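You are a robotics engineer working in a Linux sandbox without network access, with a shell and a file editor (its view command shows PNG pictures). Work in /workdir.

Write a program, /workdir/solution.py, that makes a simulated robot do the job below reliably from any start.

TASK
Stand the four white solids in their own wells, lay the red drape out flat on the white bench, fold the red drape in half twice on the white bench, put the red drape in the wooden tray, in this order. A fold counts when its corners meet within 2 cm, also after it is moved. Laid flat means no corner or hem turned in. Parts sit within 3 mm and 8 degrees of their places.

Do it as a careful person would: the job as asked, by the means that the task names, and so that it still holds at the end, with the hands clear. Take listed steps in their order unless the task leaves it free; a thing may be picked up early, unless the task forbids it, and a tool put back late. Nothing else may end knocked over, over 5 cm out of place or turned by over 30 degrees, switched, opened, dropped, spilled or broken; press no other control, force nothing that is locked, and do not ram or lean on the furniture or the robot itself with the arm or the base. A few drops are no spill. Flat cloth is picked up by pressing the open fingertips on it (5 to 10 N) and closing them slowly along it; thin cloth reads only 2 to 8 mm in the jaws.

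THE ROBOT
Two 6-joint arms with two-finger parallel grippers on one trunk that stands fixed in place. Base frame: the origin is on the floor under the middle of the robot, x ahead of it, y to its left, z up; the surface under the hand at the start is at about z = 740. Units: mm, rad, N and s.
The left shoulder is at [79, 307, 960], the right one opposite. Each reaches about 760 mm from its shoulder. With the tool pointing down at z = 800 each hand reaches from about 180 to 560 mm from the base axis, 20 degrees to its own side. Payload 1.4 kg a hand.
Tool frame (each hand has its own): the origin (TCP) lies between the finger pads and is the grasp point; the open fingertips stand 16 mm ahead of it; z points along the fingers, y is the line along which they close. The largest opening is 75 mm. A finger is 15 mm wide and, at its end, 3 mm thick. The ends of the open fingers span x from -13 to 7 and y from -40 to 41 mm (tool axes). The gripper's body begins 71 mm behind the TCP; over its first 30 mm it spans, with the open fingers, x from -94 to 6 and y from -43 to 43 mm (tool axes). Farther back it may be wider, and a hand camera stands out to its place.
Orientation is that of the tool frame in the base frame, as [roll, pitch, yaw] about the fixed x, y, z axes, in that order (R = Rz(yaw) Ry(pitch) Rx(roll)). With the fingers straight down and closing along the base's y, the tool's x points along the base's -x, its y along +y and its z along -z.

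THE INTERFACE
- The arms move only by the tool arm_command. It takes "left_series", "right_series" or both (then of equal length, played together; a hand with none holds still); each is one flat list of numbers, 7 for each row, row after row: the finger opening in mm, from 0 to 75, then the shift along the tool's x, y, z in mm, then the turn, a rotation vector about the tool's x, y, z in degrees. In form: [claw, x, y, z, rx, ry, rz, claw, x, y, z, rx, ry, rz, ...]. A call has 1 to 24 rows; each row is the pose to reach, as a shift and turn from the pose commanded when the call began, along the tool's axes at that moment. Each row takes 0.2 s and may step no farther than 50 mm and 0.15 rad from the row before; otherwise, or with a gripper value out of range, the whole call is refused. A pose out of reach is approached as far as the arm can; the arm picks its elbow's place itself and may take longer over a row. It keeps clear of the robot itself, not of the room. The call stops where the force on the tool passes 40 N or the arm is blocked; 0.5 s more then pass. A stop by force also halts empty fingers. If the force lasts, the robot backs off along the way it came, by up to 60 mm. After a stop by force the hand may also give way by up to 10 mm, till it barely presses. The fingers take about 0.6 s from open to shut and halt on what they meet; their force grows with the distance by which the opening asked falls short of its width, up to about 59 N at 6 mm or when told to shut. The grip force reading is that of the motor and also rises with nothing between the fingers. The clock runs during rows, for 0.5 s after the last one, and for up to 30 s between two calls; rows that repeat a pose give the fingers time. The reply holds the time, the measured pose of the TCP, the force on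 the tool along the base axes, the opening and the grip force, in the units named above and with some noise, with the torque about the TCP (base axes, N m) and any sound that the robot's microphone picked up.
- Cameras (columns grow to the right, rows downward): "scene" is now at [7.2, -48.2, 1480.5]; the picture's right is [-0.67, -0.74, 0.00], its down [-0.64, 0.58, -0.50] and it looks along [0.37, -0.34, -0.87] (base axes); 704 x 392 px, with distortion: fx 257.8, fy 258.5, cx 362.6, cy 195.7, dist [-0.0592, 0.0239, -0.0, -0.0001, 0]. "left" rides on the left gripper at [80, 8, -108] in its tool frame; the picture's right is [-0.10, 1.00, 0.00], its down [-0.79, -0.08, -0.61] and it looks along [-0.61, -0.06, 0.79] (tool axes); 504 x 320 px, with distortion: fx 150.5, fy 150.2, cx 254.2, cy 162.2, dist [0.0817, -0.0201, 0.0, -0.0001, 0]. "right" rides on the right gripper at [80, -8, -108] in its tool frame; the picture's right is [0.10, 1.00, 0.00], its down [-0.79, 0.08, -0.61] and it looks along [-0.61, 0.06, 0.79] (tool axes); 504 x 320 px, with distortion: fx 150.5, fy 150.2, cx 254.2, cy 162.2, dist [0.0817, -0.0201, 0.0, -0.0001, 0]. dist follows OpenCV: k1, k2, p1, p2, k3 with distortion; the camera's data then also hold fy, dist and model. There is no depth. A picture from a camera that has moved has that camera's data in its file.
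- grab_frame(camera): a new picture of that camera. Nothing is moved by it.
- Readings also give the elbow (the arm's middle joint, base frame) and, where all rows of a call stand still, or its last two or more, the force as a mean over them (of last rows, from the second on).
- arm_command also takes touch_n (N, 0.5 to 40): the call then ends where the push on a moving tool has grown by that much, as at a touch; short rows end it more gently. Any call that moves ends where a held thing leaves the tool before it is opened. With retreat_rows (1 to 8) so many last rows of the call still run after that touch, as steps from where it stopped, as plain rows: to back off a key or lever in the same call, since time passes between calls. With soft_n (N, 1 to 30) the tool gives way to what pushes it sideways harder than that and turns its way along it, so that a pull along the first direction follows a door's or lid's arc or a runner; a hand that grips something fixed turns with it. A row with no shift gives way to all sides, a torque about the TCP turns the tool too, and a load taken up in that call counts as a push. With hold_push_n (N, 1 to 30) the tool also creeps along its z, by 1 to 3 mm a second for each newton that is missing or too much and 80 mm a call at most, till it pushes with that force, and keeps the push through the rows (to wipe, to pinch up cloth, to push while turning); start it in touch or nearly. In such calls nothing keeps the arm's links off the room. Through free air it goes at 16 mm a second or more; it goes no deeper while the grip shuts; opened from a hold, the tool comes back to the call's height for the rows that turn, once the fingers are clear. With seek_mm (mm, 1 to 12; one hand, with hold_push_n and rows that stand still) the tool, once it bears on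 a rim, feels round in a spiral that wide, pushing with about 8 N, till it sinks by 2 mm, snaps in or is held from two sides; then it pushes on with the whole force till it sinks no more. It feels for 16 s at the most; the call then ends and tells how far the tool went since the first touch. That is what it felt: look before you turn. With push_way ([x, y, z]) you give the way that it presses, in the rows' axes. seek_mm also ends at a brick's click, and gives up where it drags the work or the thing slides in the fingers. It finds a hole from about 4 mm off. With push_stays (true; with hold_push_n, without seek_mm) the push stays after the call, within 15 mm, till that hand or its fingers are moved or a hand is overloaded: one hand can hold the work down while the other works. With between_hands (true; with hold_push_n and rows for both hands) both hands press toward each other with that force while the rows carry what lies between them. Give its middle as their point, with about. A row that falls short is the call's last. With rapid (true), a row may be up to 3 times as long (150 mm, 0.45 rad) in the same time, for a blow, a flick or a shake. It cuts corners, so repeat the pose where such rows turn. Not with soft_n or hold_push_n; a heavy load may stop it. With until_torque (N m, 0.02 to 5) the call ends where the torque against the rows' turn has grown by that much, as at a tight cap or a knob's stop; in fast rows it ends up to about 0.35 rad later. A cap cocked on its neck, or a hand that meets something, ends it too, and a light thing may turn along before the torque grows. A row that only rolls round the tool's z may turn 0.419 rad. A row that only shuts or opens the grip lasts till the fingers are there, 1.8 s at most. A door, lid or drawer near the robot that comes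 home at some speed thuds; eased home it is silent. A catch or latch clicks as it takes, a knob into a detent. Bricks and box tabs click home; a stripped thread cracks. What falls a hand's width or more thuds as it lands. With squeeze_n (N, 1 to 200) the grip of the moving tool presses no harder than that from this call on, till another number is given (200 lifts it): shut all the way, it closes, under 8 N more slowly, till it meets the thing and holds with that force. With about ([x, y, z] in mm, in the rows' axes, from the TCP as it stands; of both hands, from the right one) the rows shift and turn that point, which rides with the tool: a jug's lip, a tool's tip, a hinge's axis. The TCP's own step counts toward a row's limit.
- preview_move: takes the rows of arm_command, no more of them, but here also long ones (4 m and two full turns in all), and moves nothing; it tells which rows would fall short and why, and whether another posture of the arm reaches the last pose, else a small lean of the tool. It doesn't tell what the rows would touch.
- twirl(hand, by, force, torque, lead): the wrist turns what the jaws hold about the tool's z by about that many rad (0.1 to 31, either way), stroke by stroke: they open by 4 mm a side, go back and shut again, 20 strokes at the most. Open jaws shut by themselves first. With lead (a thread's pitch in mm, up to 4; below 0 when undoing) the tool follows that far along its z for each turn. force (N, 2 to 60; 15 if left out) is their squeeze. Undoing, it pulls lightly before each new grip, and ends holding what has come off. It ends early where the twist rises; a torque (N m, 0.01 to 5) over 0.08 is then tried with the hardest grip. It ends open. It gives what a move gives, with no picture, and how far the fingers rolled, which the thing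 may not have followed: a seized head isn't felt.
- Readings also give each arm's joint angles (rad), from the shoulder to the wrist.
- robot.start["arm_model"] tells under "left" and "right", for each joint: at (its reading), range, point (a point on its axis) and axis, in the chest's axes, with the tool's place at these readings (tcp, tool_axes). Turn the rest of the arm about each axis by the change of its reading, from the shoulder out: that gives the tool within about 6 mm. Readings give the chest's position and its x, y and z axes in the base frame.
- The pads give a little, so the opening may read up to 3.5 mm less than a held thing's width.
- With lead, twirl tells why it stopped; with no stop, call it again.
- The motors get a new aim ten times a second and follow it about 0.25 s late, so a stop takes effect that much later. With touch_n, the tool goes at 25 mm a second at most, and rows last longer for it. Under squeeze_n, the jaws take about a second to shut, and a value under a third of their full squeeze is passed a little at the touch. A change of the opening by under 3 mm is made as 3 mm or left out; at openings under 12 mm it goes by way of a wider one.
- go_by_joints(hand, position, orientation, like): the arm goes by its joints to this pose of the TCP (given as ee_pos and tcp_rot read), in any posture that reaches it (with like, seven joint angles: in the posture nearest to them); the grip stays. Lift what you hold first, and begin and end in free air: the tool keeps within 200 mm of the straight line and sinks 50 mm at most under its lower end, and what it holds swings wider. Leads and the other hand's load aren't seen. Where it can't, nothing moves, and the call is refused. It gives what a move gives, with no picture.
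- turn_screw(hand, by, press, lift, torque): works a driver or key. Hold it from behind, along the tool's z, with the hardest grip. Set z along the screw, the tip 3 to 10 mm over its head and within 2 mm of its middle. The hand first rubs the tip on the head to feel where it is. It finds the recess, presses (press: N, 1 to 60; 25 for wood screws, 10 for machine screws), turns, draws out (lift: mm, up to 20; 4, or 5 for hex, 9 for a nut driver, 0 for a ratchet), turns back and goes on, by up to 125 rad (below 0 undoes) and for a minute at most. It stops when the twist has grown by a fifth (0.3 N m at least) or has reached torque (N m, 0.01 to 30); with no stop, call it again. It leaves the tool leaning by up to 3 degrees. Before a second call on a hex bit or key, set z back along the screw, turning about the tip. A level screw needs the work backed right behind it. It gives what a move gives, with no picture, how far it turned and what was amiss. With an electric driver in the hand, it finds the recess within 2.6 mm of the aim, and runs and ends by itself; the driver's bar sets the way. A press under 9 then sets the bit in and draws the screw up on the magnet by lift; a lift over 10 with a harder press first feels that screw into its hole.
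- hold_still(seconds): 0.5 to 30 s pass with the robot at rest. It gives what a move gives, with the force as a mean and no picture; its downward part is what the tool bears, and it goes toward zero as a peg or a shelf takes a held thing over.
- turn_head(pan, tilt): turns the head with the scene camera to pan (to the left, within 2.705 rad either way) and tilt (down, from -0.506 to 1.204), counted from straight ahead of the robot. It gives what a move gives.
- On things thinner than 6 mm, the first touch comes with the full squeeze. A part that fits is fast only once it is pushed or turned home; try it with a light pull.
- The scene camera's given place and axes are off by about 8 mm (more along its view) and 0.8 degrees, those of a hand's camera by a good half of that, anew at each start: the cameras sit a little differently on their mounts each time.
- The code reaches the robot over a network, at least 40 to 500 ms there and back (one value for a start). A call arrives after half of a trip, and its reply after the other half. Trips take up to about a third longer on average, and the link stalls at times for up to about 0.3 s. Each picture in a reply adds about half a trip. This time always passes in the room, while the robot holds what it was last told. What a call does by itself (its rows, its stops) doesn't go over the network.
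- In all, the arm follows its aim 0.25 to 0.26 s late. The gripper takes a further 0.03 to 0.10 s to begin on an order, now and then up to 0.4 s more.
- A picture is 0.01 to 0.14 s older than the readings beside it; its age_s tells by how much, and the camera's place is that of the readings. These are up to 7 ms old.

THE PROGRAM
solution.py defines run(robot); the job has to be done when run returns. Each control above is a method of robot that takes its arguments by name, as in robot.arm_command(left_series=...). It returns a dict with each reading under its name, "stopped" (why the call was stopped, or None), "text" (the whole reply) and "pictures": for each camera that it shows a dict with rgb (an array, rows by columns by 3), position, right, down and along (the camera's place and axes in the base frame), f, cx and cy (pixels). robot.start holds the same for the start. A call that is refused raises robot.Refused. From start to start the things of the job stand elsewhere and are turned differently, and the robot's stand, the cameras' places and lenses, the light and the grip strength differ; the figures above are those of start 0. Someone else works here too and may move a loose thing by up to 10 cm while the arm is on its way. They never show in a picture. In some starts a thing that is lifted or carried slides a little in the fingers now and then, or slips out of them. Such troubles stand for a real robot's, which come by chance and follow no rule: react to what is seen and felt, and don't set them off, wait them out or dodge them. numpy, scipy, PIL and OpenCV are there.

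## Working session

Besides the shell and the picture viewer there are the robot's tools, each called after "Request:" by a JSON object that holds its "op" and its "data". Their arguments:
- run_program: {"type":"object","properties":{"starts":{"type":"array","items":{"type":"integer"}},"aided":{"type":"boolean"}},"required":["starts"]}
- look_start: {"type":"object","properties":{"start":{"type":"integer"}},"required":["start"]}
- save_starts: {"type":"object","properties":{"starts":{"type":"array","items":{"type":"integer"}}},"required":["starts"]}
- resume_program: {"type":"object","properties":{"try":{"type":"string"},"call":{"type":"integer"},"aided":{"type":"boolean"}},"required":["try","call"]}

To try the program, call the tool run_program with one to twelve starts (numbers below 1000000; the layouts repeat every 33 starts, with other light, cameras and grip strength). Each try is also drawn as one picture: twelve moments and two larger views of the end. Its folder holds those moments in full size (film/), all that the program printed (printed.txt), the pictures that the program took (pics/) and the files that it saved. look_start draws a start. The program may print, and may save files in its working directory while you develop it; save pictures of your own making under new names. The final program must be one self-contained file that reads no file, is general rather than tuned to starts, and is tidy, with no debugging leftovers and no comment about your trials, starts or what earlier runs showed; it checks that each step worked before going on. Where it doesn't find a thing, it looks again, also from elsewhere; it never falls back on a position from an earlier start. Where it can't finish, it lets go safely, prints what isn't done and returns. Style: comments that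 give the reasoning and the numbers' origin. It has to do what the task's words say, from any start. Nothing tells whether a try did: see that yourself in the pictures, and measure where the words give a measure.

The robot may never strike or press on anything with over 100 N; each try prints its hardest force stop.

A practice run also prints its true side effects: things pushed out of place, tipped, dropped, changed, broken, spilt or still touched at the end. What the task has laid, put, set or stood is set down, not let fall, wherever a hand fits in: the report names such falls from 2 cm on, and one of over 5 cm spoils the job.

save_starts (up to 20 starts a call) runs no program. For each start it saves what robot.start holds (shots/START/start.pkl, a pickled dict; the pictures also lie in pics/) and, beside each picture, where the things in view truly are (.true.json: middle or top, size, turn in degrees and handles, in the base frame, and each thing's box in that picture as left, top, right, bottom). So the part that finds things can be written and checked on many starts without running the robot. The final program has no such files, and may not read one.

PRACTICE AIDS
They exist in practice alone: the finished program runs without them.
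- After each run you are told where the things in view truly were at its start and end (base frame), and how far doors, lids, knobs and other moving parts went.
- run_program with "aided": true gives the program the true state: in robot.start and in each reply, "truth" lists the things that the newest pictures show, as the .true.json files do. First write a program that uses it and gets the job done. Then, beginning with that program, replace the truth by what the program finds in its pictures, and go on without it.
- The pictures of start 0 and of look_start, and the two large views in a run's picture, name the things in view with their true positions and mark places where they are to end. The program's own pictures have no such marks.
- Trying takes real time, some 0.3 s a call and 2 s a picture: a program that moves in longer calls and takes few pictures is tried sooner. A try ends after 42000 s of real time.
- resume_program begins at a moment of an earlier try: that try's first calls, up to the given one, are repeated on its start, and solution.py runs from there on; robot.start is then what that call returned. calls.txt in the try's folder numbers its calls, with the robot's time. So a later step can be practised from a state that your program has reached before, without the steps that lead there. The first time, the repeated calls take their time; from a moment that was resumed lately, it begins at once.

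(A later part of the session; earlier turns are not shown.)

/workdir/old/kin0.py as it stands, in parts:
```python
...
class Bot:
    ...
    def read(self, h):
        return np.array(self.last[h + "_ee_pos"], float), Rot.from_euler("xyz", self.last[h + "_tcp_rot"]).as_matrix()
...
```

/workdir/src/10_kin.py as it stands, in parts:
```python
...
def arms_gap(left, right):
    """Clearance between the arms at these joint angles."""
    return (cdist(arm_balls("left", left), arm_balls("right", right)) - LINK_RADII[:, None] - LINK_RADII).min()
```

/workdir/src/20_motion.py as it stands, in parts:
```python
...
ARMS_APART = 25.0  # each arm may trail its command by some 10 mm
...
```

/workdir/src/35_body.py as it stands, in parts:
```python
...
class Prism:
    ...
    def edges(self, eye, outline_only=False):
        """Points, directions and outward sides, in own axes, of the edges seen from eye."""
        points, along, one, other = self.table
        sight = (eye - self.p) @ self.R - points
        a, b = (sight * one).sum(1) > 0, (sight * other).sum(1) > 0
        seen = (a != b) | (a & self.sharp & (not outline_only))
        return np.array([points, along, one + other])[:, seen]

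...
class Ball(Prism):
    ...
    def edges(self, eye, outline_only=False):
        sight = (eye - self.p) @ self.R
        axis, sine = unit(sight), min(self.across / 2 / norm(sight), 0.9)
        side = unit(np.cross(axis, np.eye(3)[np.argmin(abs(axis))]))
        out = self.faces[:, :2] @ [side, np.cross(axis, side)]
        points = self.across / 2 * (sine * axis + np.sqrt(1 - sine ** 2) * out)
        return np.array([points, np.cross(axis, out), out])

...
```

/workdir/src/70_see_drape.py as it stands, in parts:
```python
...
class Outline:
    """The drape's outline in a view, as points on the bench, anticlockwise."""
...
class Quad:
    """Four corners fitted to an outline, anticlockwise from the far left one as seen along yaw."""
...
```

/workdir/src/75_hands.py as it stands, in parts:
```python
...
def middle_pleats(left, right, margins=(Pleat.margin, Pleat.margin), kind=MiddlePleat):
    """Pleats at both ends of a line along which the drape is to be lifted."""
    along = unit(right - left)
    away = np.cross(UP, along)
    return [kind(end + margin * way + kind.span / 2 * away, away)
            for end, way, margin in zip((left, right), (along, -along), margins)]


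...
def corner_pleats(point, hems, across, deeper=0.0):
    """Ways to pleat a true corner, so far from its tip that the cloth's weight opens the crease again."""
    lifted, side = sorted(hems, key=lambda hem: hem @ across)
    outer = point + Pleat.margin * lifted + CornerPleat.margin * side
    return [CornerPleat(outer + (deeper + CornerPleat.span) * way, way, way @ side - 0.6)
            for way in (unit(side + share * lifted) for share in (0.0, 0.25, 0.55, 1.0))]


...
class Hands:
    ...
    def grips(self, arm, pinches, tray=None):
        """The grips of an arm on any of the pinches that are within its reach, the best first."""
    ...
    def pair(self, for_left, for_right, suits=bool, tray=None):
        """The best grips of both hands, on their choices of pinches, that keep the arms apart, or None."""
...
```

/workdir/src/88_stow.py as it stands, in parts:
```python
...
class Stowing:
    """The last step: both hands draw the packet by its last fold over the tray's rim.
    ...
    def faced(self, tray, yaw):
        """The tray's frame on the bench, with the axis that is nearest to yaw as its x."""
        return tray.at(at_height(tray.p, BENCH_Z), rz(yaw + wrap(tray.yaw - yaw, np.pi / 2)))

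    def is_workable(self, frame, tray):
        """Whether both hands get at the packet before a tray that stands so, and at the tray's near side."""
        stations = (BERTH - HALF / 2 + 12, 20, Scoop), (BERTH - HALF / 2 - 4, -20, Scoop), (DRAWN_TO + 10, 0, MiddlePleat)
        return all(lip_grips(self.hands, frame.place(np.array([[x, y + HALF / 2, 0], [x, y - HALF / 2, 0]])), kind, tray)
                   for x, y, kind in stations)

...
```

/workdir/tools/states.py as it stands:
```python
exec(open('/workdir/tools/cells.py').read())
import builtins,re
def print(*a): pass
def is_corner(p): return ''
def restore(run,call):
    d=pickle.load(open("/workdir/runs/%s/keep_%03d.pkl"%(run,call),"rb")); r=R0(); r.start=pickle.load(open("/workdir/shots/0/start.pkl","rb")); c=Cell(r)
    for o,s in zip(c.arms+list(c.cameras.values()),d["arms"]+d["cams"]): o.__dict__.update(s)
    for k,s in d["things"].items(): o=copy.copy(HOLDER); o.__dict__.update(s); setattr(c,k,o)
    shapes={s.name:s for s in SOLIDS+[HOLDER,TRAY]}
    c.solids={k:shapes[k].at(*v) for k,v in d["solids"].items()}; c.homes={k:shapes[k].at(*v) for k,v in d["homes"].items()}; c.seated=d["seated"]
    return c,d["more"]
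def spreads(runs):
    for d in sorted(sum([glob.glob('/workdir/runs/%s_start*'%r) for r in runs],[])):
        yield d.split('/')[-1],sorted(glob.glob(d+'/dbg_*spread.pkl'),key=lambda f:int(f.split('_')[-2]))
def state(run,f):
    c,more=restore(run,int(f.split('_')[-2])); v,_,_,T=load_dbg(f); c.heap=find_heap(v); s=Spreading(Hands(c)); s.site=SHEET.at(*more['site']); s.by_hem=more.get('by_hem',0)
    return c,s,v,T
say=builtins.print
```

View /workdir/v/b.png

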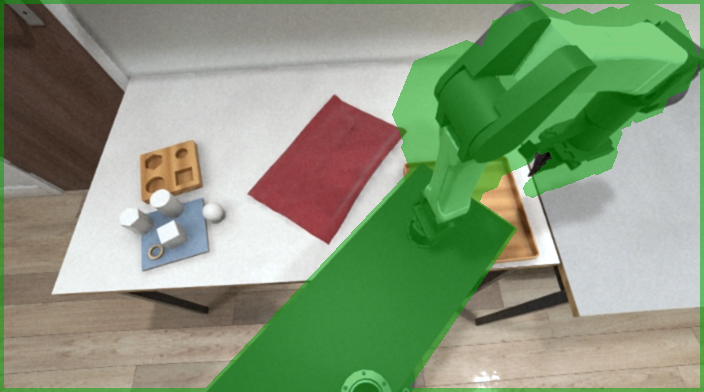

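View /workdir/v/a.png

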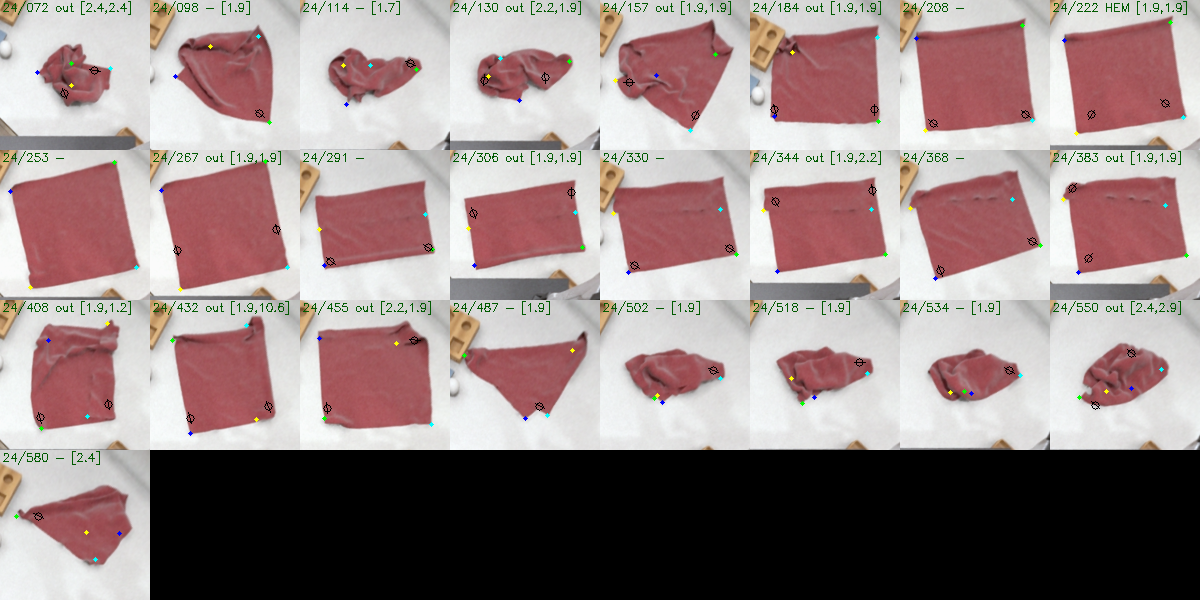

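```bash
cd /workdir; sed -n 55,106p src/30_view.py; cat tools/sub.py; cat tools/dry.py; python3 tools/seq.py 150 163 8 17 12 31
```

```text
        self.focal = np.float32([picture["f"], picture.get("fy", picture["f"])])
        self.centre = np.float32([picture["cx"], picture["cy"]])
        self.k1, self.k2 = map(float, picture.get("dist", (0, 0))[:2])
        arm = camera.arm
        if arm:
            R = self.given[1] @ camera.mount[1].T
            p = self.given[0] - camera.bias - R @ camera.mount[0]
            self.q = inverse(arm.hand, p, R) - GEAR_PLAY * arm.drag
            self.width = arm.width
        self.locate()

        rgb = cv2.GaussianBlur(np.asarray(picture["rgb"], np.float32), (0, 0), 0.6)
        pixels = rgb[::4, ::4].reshape(-1, 3)
        pixels = pixels[pixels.max(1) < 250]  # clipped ones have lost their colour cast
        self.colour = rgb / np.median(pixels[pixels.min(1) >= np.percentile(pixels.min(1), 75)], 0)
        self.grey = self.colour.mean(2)
        r, g, b = np.log(cv2.GaussianBlur(self.colour, (0, 0), 0.7) + 0.04).transpose(2, 0, 1)
        # Log colour ratios: the holder and tray are yellower than floor, door and drape.
        self.wood = (r - b > 0.45) & (g - b > 0.22) & (r - g < 0.6)
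        self.red = (r - g > 0.4) & (g - b < 0.2) & ~self.wood
        self.pale = self.wood | (r - b > 0.22) & (g - b > 0.42 * (r - b))  # glare leaves wood only its hue
        self.blue = b - r > 0.25
        self.white = (abs(r - b) < 0.25) & (r - g < 0.2) & (self.grey > 0.2)
        self.mask_robot()
        self.bench = self.open & self.white & (self.grey > 0.38)  # shadows are lighter than that, the hands darker
        self.evidence = {}

    def locate(self):
        """Place the view by the present calibration."""
        arm = self.camera.arm
        if arm:
            p, R = self.tool = arm.tool(self.q + arm.offset)
            shift, turn = self.camera.corrected(*self.camera.mount)
            self.p, self.R = p + R @ shift, R @ turn
        else:
            self.p, self.R = self.camera.corrected(*self.given)

    def mask_robot(self):
        """Set self.open: 1 where neither the own hand nor the robot's plate is in the way."""
        hidden = np.zeros(self.grey.shape, np.uint8)
        if self.camera.arm:
            finger = np.vstack([FINGER, [[11, 21, -68], [-70, 0, -68], [-70, 21, -68]]]) + [0, self.width / 2, 0]
            body = np.array(list(itertools.product((-94, 10), (-50, 50), (-58, -100))))
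            for part in (finger, finger * [1, -1, 1], body):
                fill_hull(hidden, self.project(self.tool[0] + part @ self.tool[1].T))
        else:
            corners = np.array(list(itertools.product((-1, 1), repeat=3)))
            fill_hull(hidden, self.project(PLATE_CENTRE + corners * PLATE_HALF))
        hidden[[0, -1]] = hidden[:, [0, -1]] = 1
        self.open = 1 - cv2.dilate(hidden, disc(3))

    def mask_arm(self, arm):
def sub(f,a,b):
    f='/workdir/src/'+f
    s=open(f).read(); assert s.count(a)==1,(f,a,s.count(a)); open(f,'w').write(s.replace(a,b))
def between(f,a,b,new):
    p='/workdir/src/'+f; s=open(p).read(); i=s.index(a); j=s.index(b,i) if b else len(s)
    open(p,'w').write(s[:i]+new+s[j:])
exec(open('/workdir/tools/states.py').read())
# dry run with a robot that does what it is told
def trace(*a,**k): pass
keep=sides=drape=trace
class Fake:
    class Refused(Exception): pass
def dry(c,view):
    view.camera=c.cameras[None]
    def follow(tracks):
        for arm,t in tracks.items(): arm.told=t[-1][:2]; arm.claw=t[-1][2]; arm.read=forward(arm.hand,arm.aim-arm.offset); arm.width=max(arm.claw,2)
    c.follow=follow; c.look=lambda arm=None:view; c.glance=lambda:view
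for run,call in (('151_start2',None),('151_start16',None)):
    f=dict(spreads([run[:3]]))[run][0]; c,s,v,T=state(run,f); dry(c,v); s.lay_anew(Quad(Outline(v),0)); say('lay ok',[fingertips(a.goal) for a in c.arms])
c,s,v,T=state('151_start2','/workdir/runs/151_start2/dbg_117_spread.pkl'); dry(c,v); s.run(); F=Folding(s.hands,s.site)
for step in (F.first,lambda:F.finish(0.)):
    try: step()
    except Failed as e: say(e)
j=Job.__new__(Job); j.cell=c; j.done=4; j.seating=Seating(c); c.shift=lambda t,g:(say('shift',g.p-c.homes[t.name].p),c.note_moved(t,g)); t=time.time(); j.put_back(c.tray); say(time.time()-t)
```

View /workdir/v/a.png

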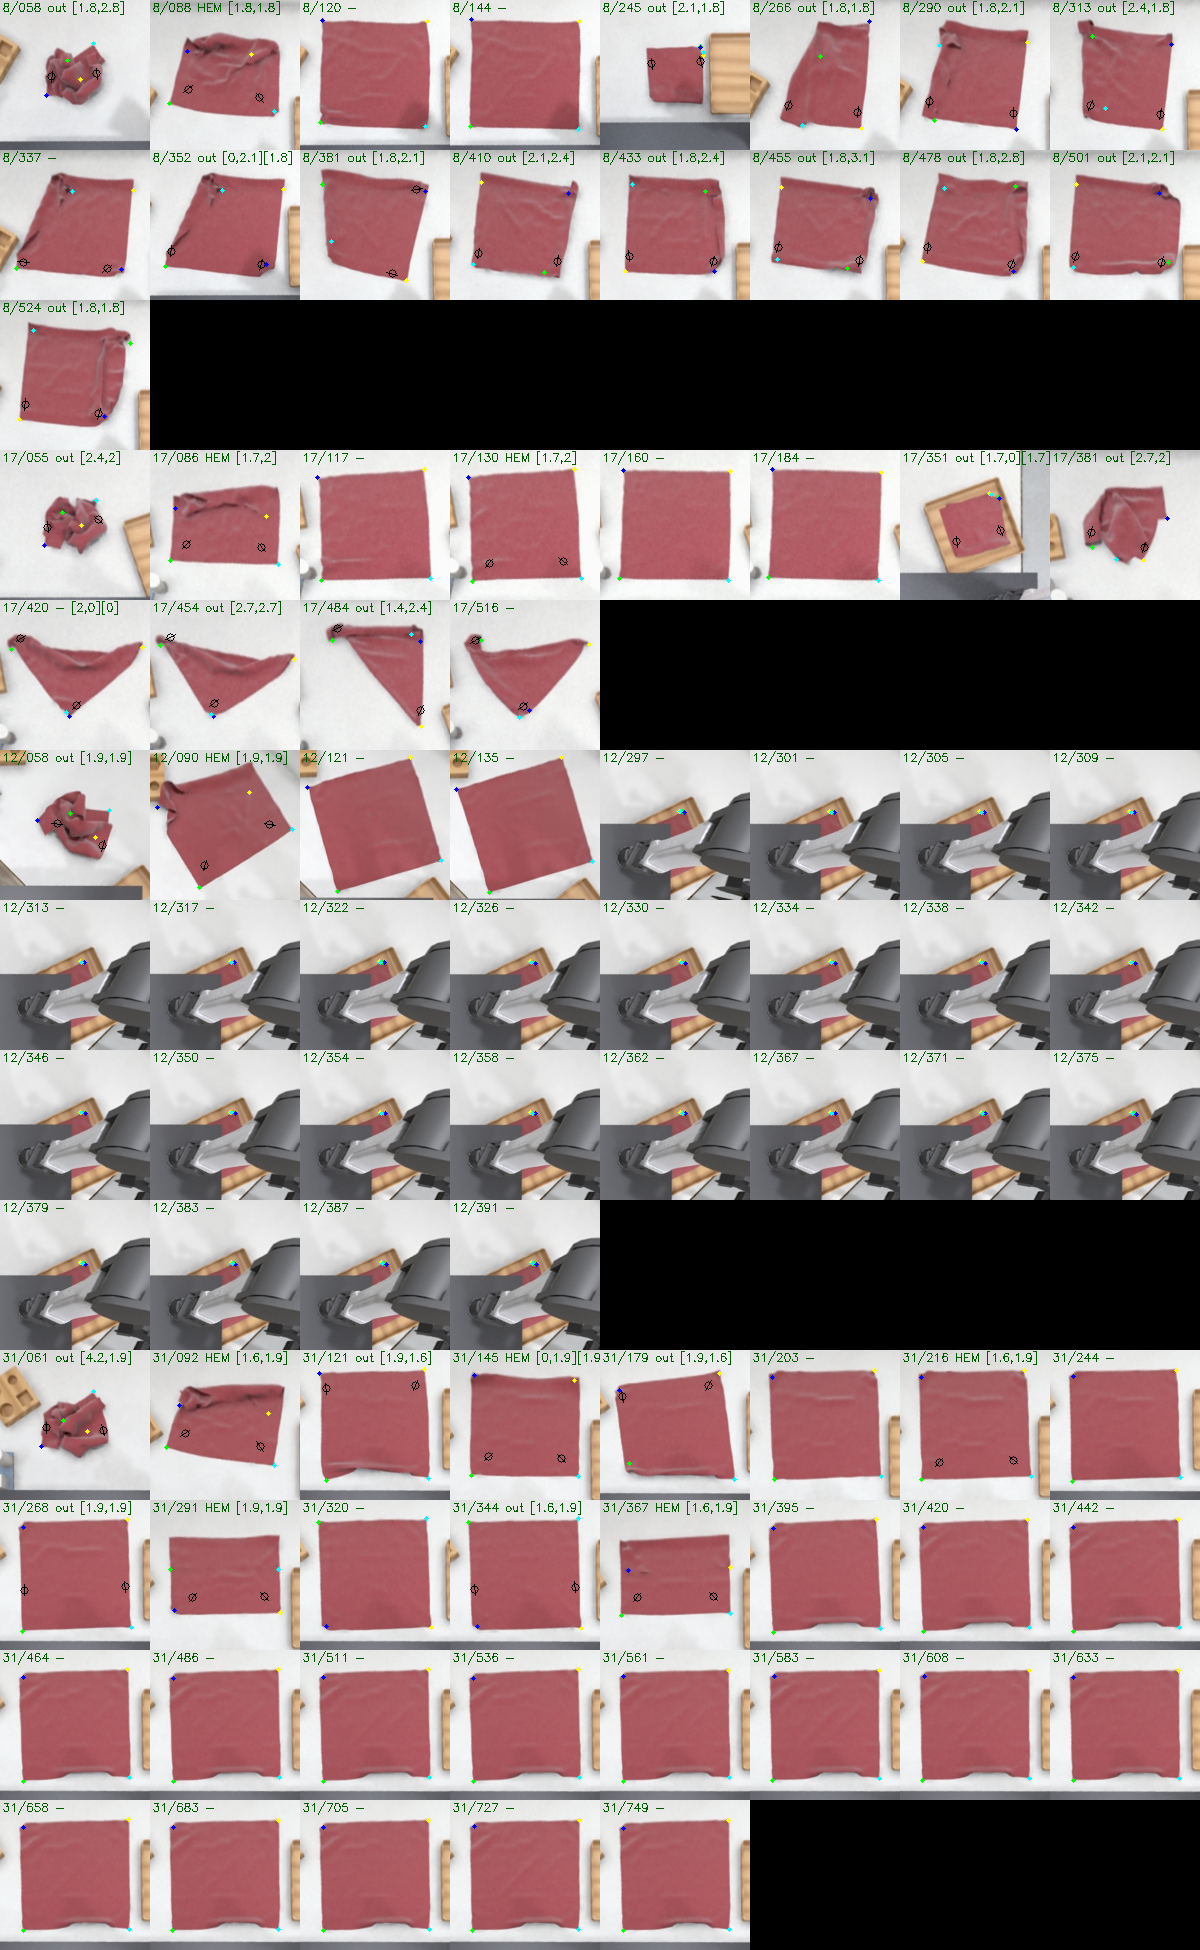

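```bash
cd /workdir; for s in 0 4 17 12; do echo "== $s"; grep -nE "^T (stow|over|under|clasped|lifted|drawn)|beyond|berth|Laying|scoop|^shift|RESULT" runs/163_start$s/log.txt | cut -c1-190 | head -24; done; ls runs/163_start0/*stow.jpg runs/163_start4/*stow.jpg
```

```text
== 0
7:shift holder [24. 84.] 0 0.02 right [-38. -67.   0.] 16.0 50 call 37
11:shift tray [-104.    34.7] 10 0.80 right [ -35. -137.   -2.] 5.0 0 call 50
77:RESULT spread 552 z [1. 1. 2. 1.] top 16.0 open 0.97 call 144 real 1128
85:RESULT spread 556 z [1. 1. 2. 1.] top 6.0 open 0.98 call 158 real 1208
86:RESULT flat [389. 385. 394. 390. 546. 556.] z [1. 1. 2. 1.] top 6.0 open 0.98 call 158 real 1208
105:RESULT fold1 [5. 9.] z [1. 4. 4. 1.] top 14.0 open 0.5 call 195 real 1463
139:RESULT fold2 17 z [1. 3. 1. 1.] top 23.0 open 0.26 call 248 real 1962
144:T stow x 464,473,467,476 y -185,-187,-173,-172 z 1,3,1,1 top 23 WORST 17
145:   beyond 550 ahead 124 aside -62 turn -0.34
146:   berth [ 360. -375.] [ 629.4 -249.4] 25 [0. 0.]
153:shift tray [373.1  70.2] -19 0.68 right [-105. -137.   -2.] 5.0 -5 call 263
160:T stow x 384,393,382,391 y -110,-110,-98,-94 z 1,3,1,1 top 23 WORST 17
161:   beyond 415 ahead 7 aside -9 turn -0.00
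164:T over x 384,393,382,391 y -110,-110,-98,-94 z 1,3,1,1 top 23 tip 211,79,50 w38.9 tip 203,-87,46 w38.9 WORST 17
165:   scoop [ 3.8 -4.4  8.4] [-1.1  1.1 -2.2]
166:T under x 388,397,387,397 y -116,-117,-105,-102 z 1,3,1,1 top 23 tip 246,69,25 w38.9 tip 235,-88,10 w38.9 WORST 17
167:T clasped x 386,393,386,395 y -122,-124,-110,-107 z 1,2,1,1 top 32 tip 247,68,26 w1.1 tip 236,-88,11 w2.6 WORST 17
168:T lifted x 339,346,340,348 y -128,-132,-116,-115 z 1,2,1,1 top 57 tip 209,71,45 w1.1 tip 198,-87,36 w2.6 WORST 17
170:T drawn x 85,90,95,98 y -113,-115,-98,-96 z 7,9,6,6 top 47 tip -64,73,38 w1.1 tip -67,-76,20 w2.6 WORST 21
176:T stow x 116,121,126,128 y -111,-113,-100,-98 z 6,9,6,6 top 40 WORST 18
177:   beyond 157 ahead -254 aside -2 turn -0.11
178:Laying the drape out again: there is no room to draw the drape into the tray.
== 4
7:shift holder [84.  0.] 0 0.03 right [ 38. -67.   0.] 16.0 50 call 45
11:shift holder [ -5.2 -16. ] -2 -0.20 right [ 38. -67.   0.] 16.0 50 call 60
16:shift tray [-34.7 -34.7] 0 0.97 right [-137.    0.   -2.] 5.0 0 call 66
103:RESULT spread 551 z [4. 7. 2. 1.] top 9.0 open 0.98 call 177 real 1281
113:RESULT spread 557 z [4. 1. 1. 1.] top 7.0 open 0.99 call 201 real 1389
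114:RESULT flat [391. 392. 392. 392. 557. 552.] z [4. 1. 1. 1.] top 7.0 open 0.99 call 201 real 1389
133:RESULT fold1 [4. 6.] z [5. 5. 1. 1.] top 15.0 open 0.51 call 237 real 1589
169:RESULT fold2 17 z [7. 9. 1. 1.] top 21.0 open 0.26 call 296 real 1993
174:T stow x 507,515,505,500 y -108,-100,-106,-103 z 7,9,1,1 top 21 WORST 17
175:   beyond 619 ahead 185 aside 25 turn -0.56
176:   berth [ 315. -225.] [ 602.1 -301.9] -15 [0. 0.]
183:shift tray [261.3 305.3] 28 0.87 right [-137.  -70.   -2.] 5.0 0 call 310
190:T stow x 381,383,378,372 y -97,-85,-96,-96 z 6,9,1,1 top 21 WORST 17
191:   beyond 397 ahead -3 aside 2 turn -0.00
192:Laying the drape out again: the folded drape is out of reach.
196:shift tray [-260.  -225.3] 0 0.71 right [ -70. -137.   -2.] 5.0 -5 call 329
314:RESULT spread 548 z [ 1.  1. 10.  1.] top 13.0 open 0.98 call 488 real 3570
322:RESULT spread 546 z [ 1.  1. 10.  1.] top 13.0 open 0.97 call 502 real 3629
379:RESULT spread 543 z [ 2.  4.  2. 18.] top 18.0 open 0.97 call 575 real 4255
389:RESULT spread 551 z [ 3.  4.  2. 19.] top 19.0 open 0.98 call 599 real 4365
== 17
7:shift tray [  0.  -69.3] 0 0.97 right [ 35. 137.  -2.] 5.0 5 call 39
55:RESULT spread 545 z [2. 1. 1. 2.] top 16.0 open 0.96 call 117 real 989
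63:RESULT spread 547 z [1. 1. 1. 3.] top 12.0 open 0.96 call 130 real 1076
84:RESULT spread 555 z [7. 1. 1. 6.] top 9.0 open 0.98 call 160 real 1450
94:RESULT spread 558 z [1. 1. 1. 5.] top 10.0 open 1.0 call 184 real 1575
95:RESULT flat [390. 393. 389. 397. 558. 552.] z [1. 1. 1. 5.] top 10.0 open 1.0 call 184 real 1575
114:RESULT fold1 [1. 4.] z [4. 5. 2. 1.] top 9.0 open 0.5 call 224 real 1868
149:RESULT fold2 12 z [4. 5. 1. 2.] top 20.0 open 0.26 call 279 real 2428
154:T stow x 139,139,136,141 y 162,162,172,170 z 4,5,1,2 top 20 WORST 11
155:   beyond 414 ahead -206 aside 291 turn -0.38
156:   berth [345. -75.] [624.3  26.7] 20 [0. 0.]
163:shift tray [-22.2 200.4] 1 0.98 right [ 35. 137.  -2.] 5.0 5 call 295
170:T stow x 376,376,370,375 y -103,-103,-94,-96 z 4,5,1,2 top 21 WORST 11
171:   beyond 390 ahead -9 aside -0 turn -0.00
174:T over x 376,376,370,375 y -103,-103,-94,-96 z 4,5,1,2 top 21 WORST 11
175:   scoop [ 2.9 -2.5  2.6] [-0.6  2.   1.7]
176:T under x 382,382,376,380 y -105,-105,-96,-98 z 4,5,1,2 top 23 tip 227,80,18 w40.8 tip 221,-76,15 w39.1 WORST 11
177:T clasped x 374,368,381,386 y -118,-121,-100,-102 z 4,4,1,2 top 35 tip 228,80,18 w2.0 tip 225,-76,16 w4.4 WORST 26
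178:T lifted x 318,312,334,338 y -134,-136,-114,-117 z 4,4,1,3 top 56 tip 191,81,40 w2.0 tip 182,-77,37 w3.1 WORST 32
180:T drawn x 68,65,94,87 y -133,-135,-107,-114 z 9,10,10,9 top 47 tip -62,75,28 w1.7 tip -71,-80,23 w3.1 WORST 40
186:T stow x 68,65,94,87 y -133,-135,-107,-114 z 10,10,10,9 top 34 WORST 40
187:   beyond 137 ahead -288 aside -17 turn -0.13
188:RESULT fold2 40 z [10. 10. 10.  9.] top 34.0 open 0.27 call 332 real 2807
190:Laying the drape out again: the corners of the fold do not meet.
== 12
7:shift tray [-69.3   0. ] 0 0.90 right [ 105. -137.   -2.] 5.0 -5 call 45
69:RESULT spread 550 z [5. 4. 1. 1.] top 8.0 open 0.98 call 121 real 916
77:RESULT spread 554 z [4. 4. 3. 1.] top 7.0 open 0.99 call 135 real 988
78:RESULT flat [389. 395. 391. 389. 553. 554.] z [4. 4. 3. 1.] top 7.0 open 0.99 call 135 real 988
99:RESULT fold1 [4. 5.] z [1. 5. 3. 1.] top 12.0 open 0.51 call 173 real 1260
133:RESULT fold2 12 z [2. 8. 1. 1.] top 21.0 open 0.26 call 227 real 1704
138:T stow x 461,459,450,462 y -73,-75,-71,-70 z 2,8,1,1 top 21 WORST 12
139:   beyond 551 ahead 120 aside 54 turn -0.44
140:   berth [ 360. -375.] [ 629.4 -249.4] 25 [0. 0.]
147:shift tray [295.3  94. ] -13 0.77 right [  70. -137.   -2.] 5.0 20 call 241
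154:T stow x 391,391,381,392 y -94,-97,-97,-91 z 2,8,1,1 top 21 WORST 12
155:   beyond 407 ahead 5 aside -2 turn 0.02
158:T over x 391,391,381,392 y -94,-97,-97,-91 z 2,8,1,1 top 21 WORST 12
159:   scoop [ 1.3 -0.1  3.1] [ 0.1 -0.5 -0.6]
160:T under x 398,398,387,398 y -96,-98,-98,-92 z 2,8,1,1 top 29 tip 239,85,20 w39.1 tip 234,-89,12 w38.8 WORST 12
161:T clasped x 401,394,391,401 y -102,-109,-105,-99 z 2,7,1,1 top 29 tip 239,85,20 w1.9 tip 235,-89,12 w3.0 WORST 13
162:T lifted x 360,352,349,360 y -109,-115,-111,-106 z 2,7,1,1 top 52 tip 202,84,40 w1.9 tip 199,-89,37 w3.0 WORST 13
164:T drawn x 101,94,106,104 y -99,-105,-94,-94 z 7,12,6,6 top 37 tip -61,80,31 w1.9 tip -67,-86,22 w3.0 WORST 17
170:T stow x 101,95,105,103 y -98,-104,-93,-94 z 7,13,6,6 top 29 WORST 17
171:   beyond 117 ahead -284 aside -3 turn 0.00
172:RESULT fold2 17 z [ 7. 13.  6.  6.] top 29.0 open 0.26 call 276 real 2051
174:RESULT end 17 z [ 7. 13.  6.  6.] top 29.0 open 0.26 call 276 real 2051
175:Laying the drape out again: forced.
179:shift tray [-260.  -121.3] 0 0.81 right [-137. -105.   -2.] 5.0 0 call 280
runs/163_start0/dbg_249_stow.jpg
runs/163_start0/dbg_279_stow.jpg
runs/163_start0/dbg_299_stow.jpg
runs/163_start4/dbg_297_stow.jpg
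runs/163_start4/dbg_325_stow.jpg
```

```bash
cd /workdir; cat > /tmp/t.py <<'E'
exec(open('/workdir/tools/states.py').read())
import os
run='163_start4'
say([f for f in os.listdir('/workdir/runs/'+run) if f.startswith('keep_3')])
c,s,v,T=state(run,'/workdir/runs/%s/dbg_325_stow.pkl'%run); h=s.hands; _,more=restore(run,325)
q=Quad(Outline(v),more['yaw']); say(q.corners.round(),c.tray.p,np.degrees(c.tray.yaw),c.holder.p)
S=Stowing(h,more['yaw']); f=S.faced(c.tray,more['yaw']); say(((q.corners-f.p)@f.R).round(), S.is_workable(f,c.tray))
for m in ((16,23),(20,30),(16,16),(10,23),(30,30)):
  for kind in (Scoop,MiddlePleat):
    pl=middle_pleats(*q.corners[1:3],m,kind); G=[h.grips(a,[p]) for a,p in zip(c.arms,pl)]
    say(m,kind.__name__,[len(g) for g in G],[round(g[0].merit,2) for g in G if g],bool(h.pair(*zip(pl))),max([arms_gap(a.q,b.q) for a in G[0] for b in G[1]],default=0),ARMS_APART)
run='163_start24'
c,s,v,T=state(run,'/workdir/runs/%s/dbg_098_spread.pkl'%run); o=Outline(v); h=s.hands
for m,e in s.edges(o)[:5]:
    say('%.3f'%m,[t.p[:2].round().tolist() for t in e.tips],[round(float(t.cornerness),2) for t in e.tips],e.span,[[len(h.grips(a,corner_pleats(t.p,t.hems,e.across))) for a in c.arms] for t in e.tips])
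say(c.holder.p)
E
python3 /tmp/t.py; sed -n 1,60p src/35_body.py | grep -n "ARMS_APART\|LINK_RADII"; grep -n "ARMS_APART" src/*.py
```

```text
['keep_343.pkl', 'keep_386.pkl', 'keep_325.pkl', 'keep_359.pkl']
[[ 727. -228.  742.]
 [ 542. -181.  742.]
 [ 488. -369.  742.]
 [ 675. -417.  742.]] [ 321.98 -227.72  753.52] 75.62705584838228 [ 766.01 -106.92  755.14]
[[392. 100.   2.]
 [202. 100.   2.]
 [195. -95.   2.]
 [389. -96.   2.]] False
(16, 23) Scoop [0, 25] [np.float64(0.41)] False 0 25.0
(16, 23) MiddlePleat [0, 32] [np.float64(0.41)] False 0 25.0
(20, 30) Scoop [0, 25] [np.float64(0.41)] False 0 25.0
(20, 30) MiddlePleat [0, 31] [np.float64(0.41)] False 0 25.0
(16, 16) Scoop [0, 26] [np.float64(0.41)] False 0 25.0
(16, 16) MiddlePleat [0, 32] [np.float64(0.41)] False 0 25.0
(10, 23) Scoop [1, 25] [np.float64(-0.14), np.float64(0.41)] True 144.39497547684553 25.0
(10, 23) MiddlePleat [0, 32] [np.float64(0.41)] False 0 25.0
(30, 30) Scoop [0, 25] [np.float64(0.41)] False 0 25.0
(30, 30) MiddlePleat [0, 31] [np.float64(0.41)] False 0 25.0
0.075 [[489.0, -136.0], [323.0, -476.0]] [0.38, 0.84] 378.1116026142373 [[0, 38], [0, 78]]
0.044 [[323.0, -476.0], [672.0, -437.0]] [0.84, 0.06] 351.3214941590748 [[0, 52], [0, 3]]
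0.015 [[672.0, -437.0], [626.0, -182.0]] [0.06, 0.0] 259.18299437045624 [[0, 1], [0, 15]]
0.012 [[672.0, -437.0], [610.0, -160.0]] [0.06, 0.0] 284.0389368516161 [[0, 1], [0, 16]]
0.009 [[564.0, -143.0], [323.0, -476.0]] [0.0, 0.84] 411.3900125638836 [[0, 27], [0, 78]]
[687.3  -28.83 754.2 ]
src/20_motion.py:11:ARMS_APART = 25.0  # each arm may trail its command by some 10 mm
src/20_motion.py:262:        enough = min(ARMS_APART, *gaps({arm: (path[0], path[-1]) for arm, path in paths.items()})) - 2
src/75_hands.py:170:            margins.append([(arms_gap(**joints(x)) - ARMS_APART) / 150])
src/75_hands.py:230:            if (arms_gap(pair[0].q, pair[1].q) > ARMS_APART
src/75_hands.py:231:                    and arms_gap(*(grip.arm.joints(*grip.pose(LIFT)) for grip in pair)) > ARMS_APART):
```

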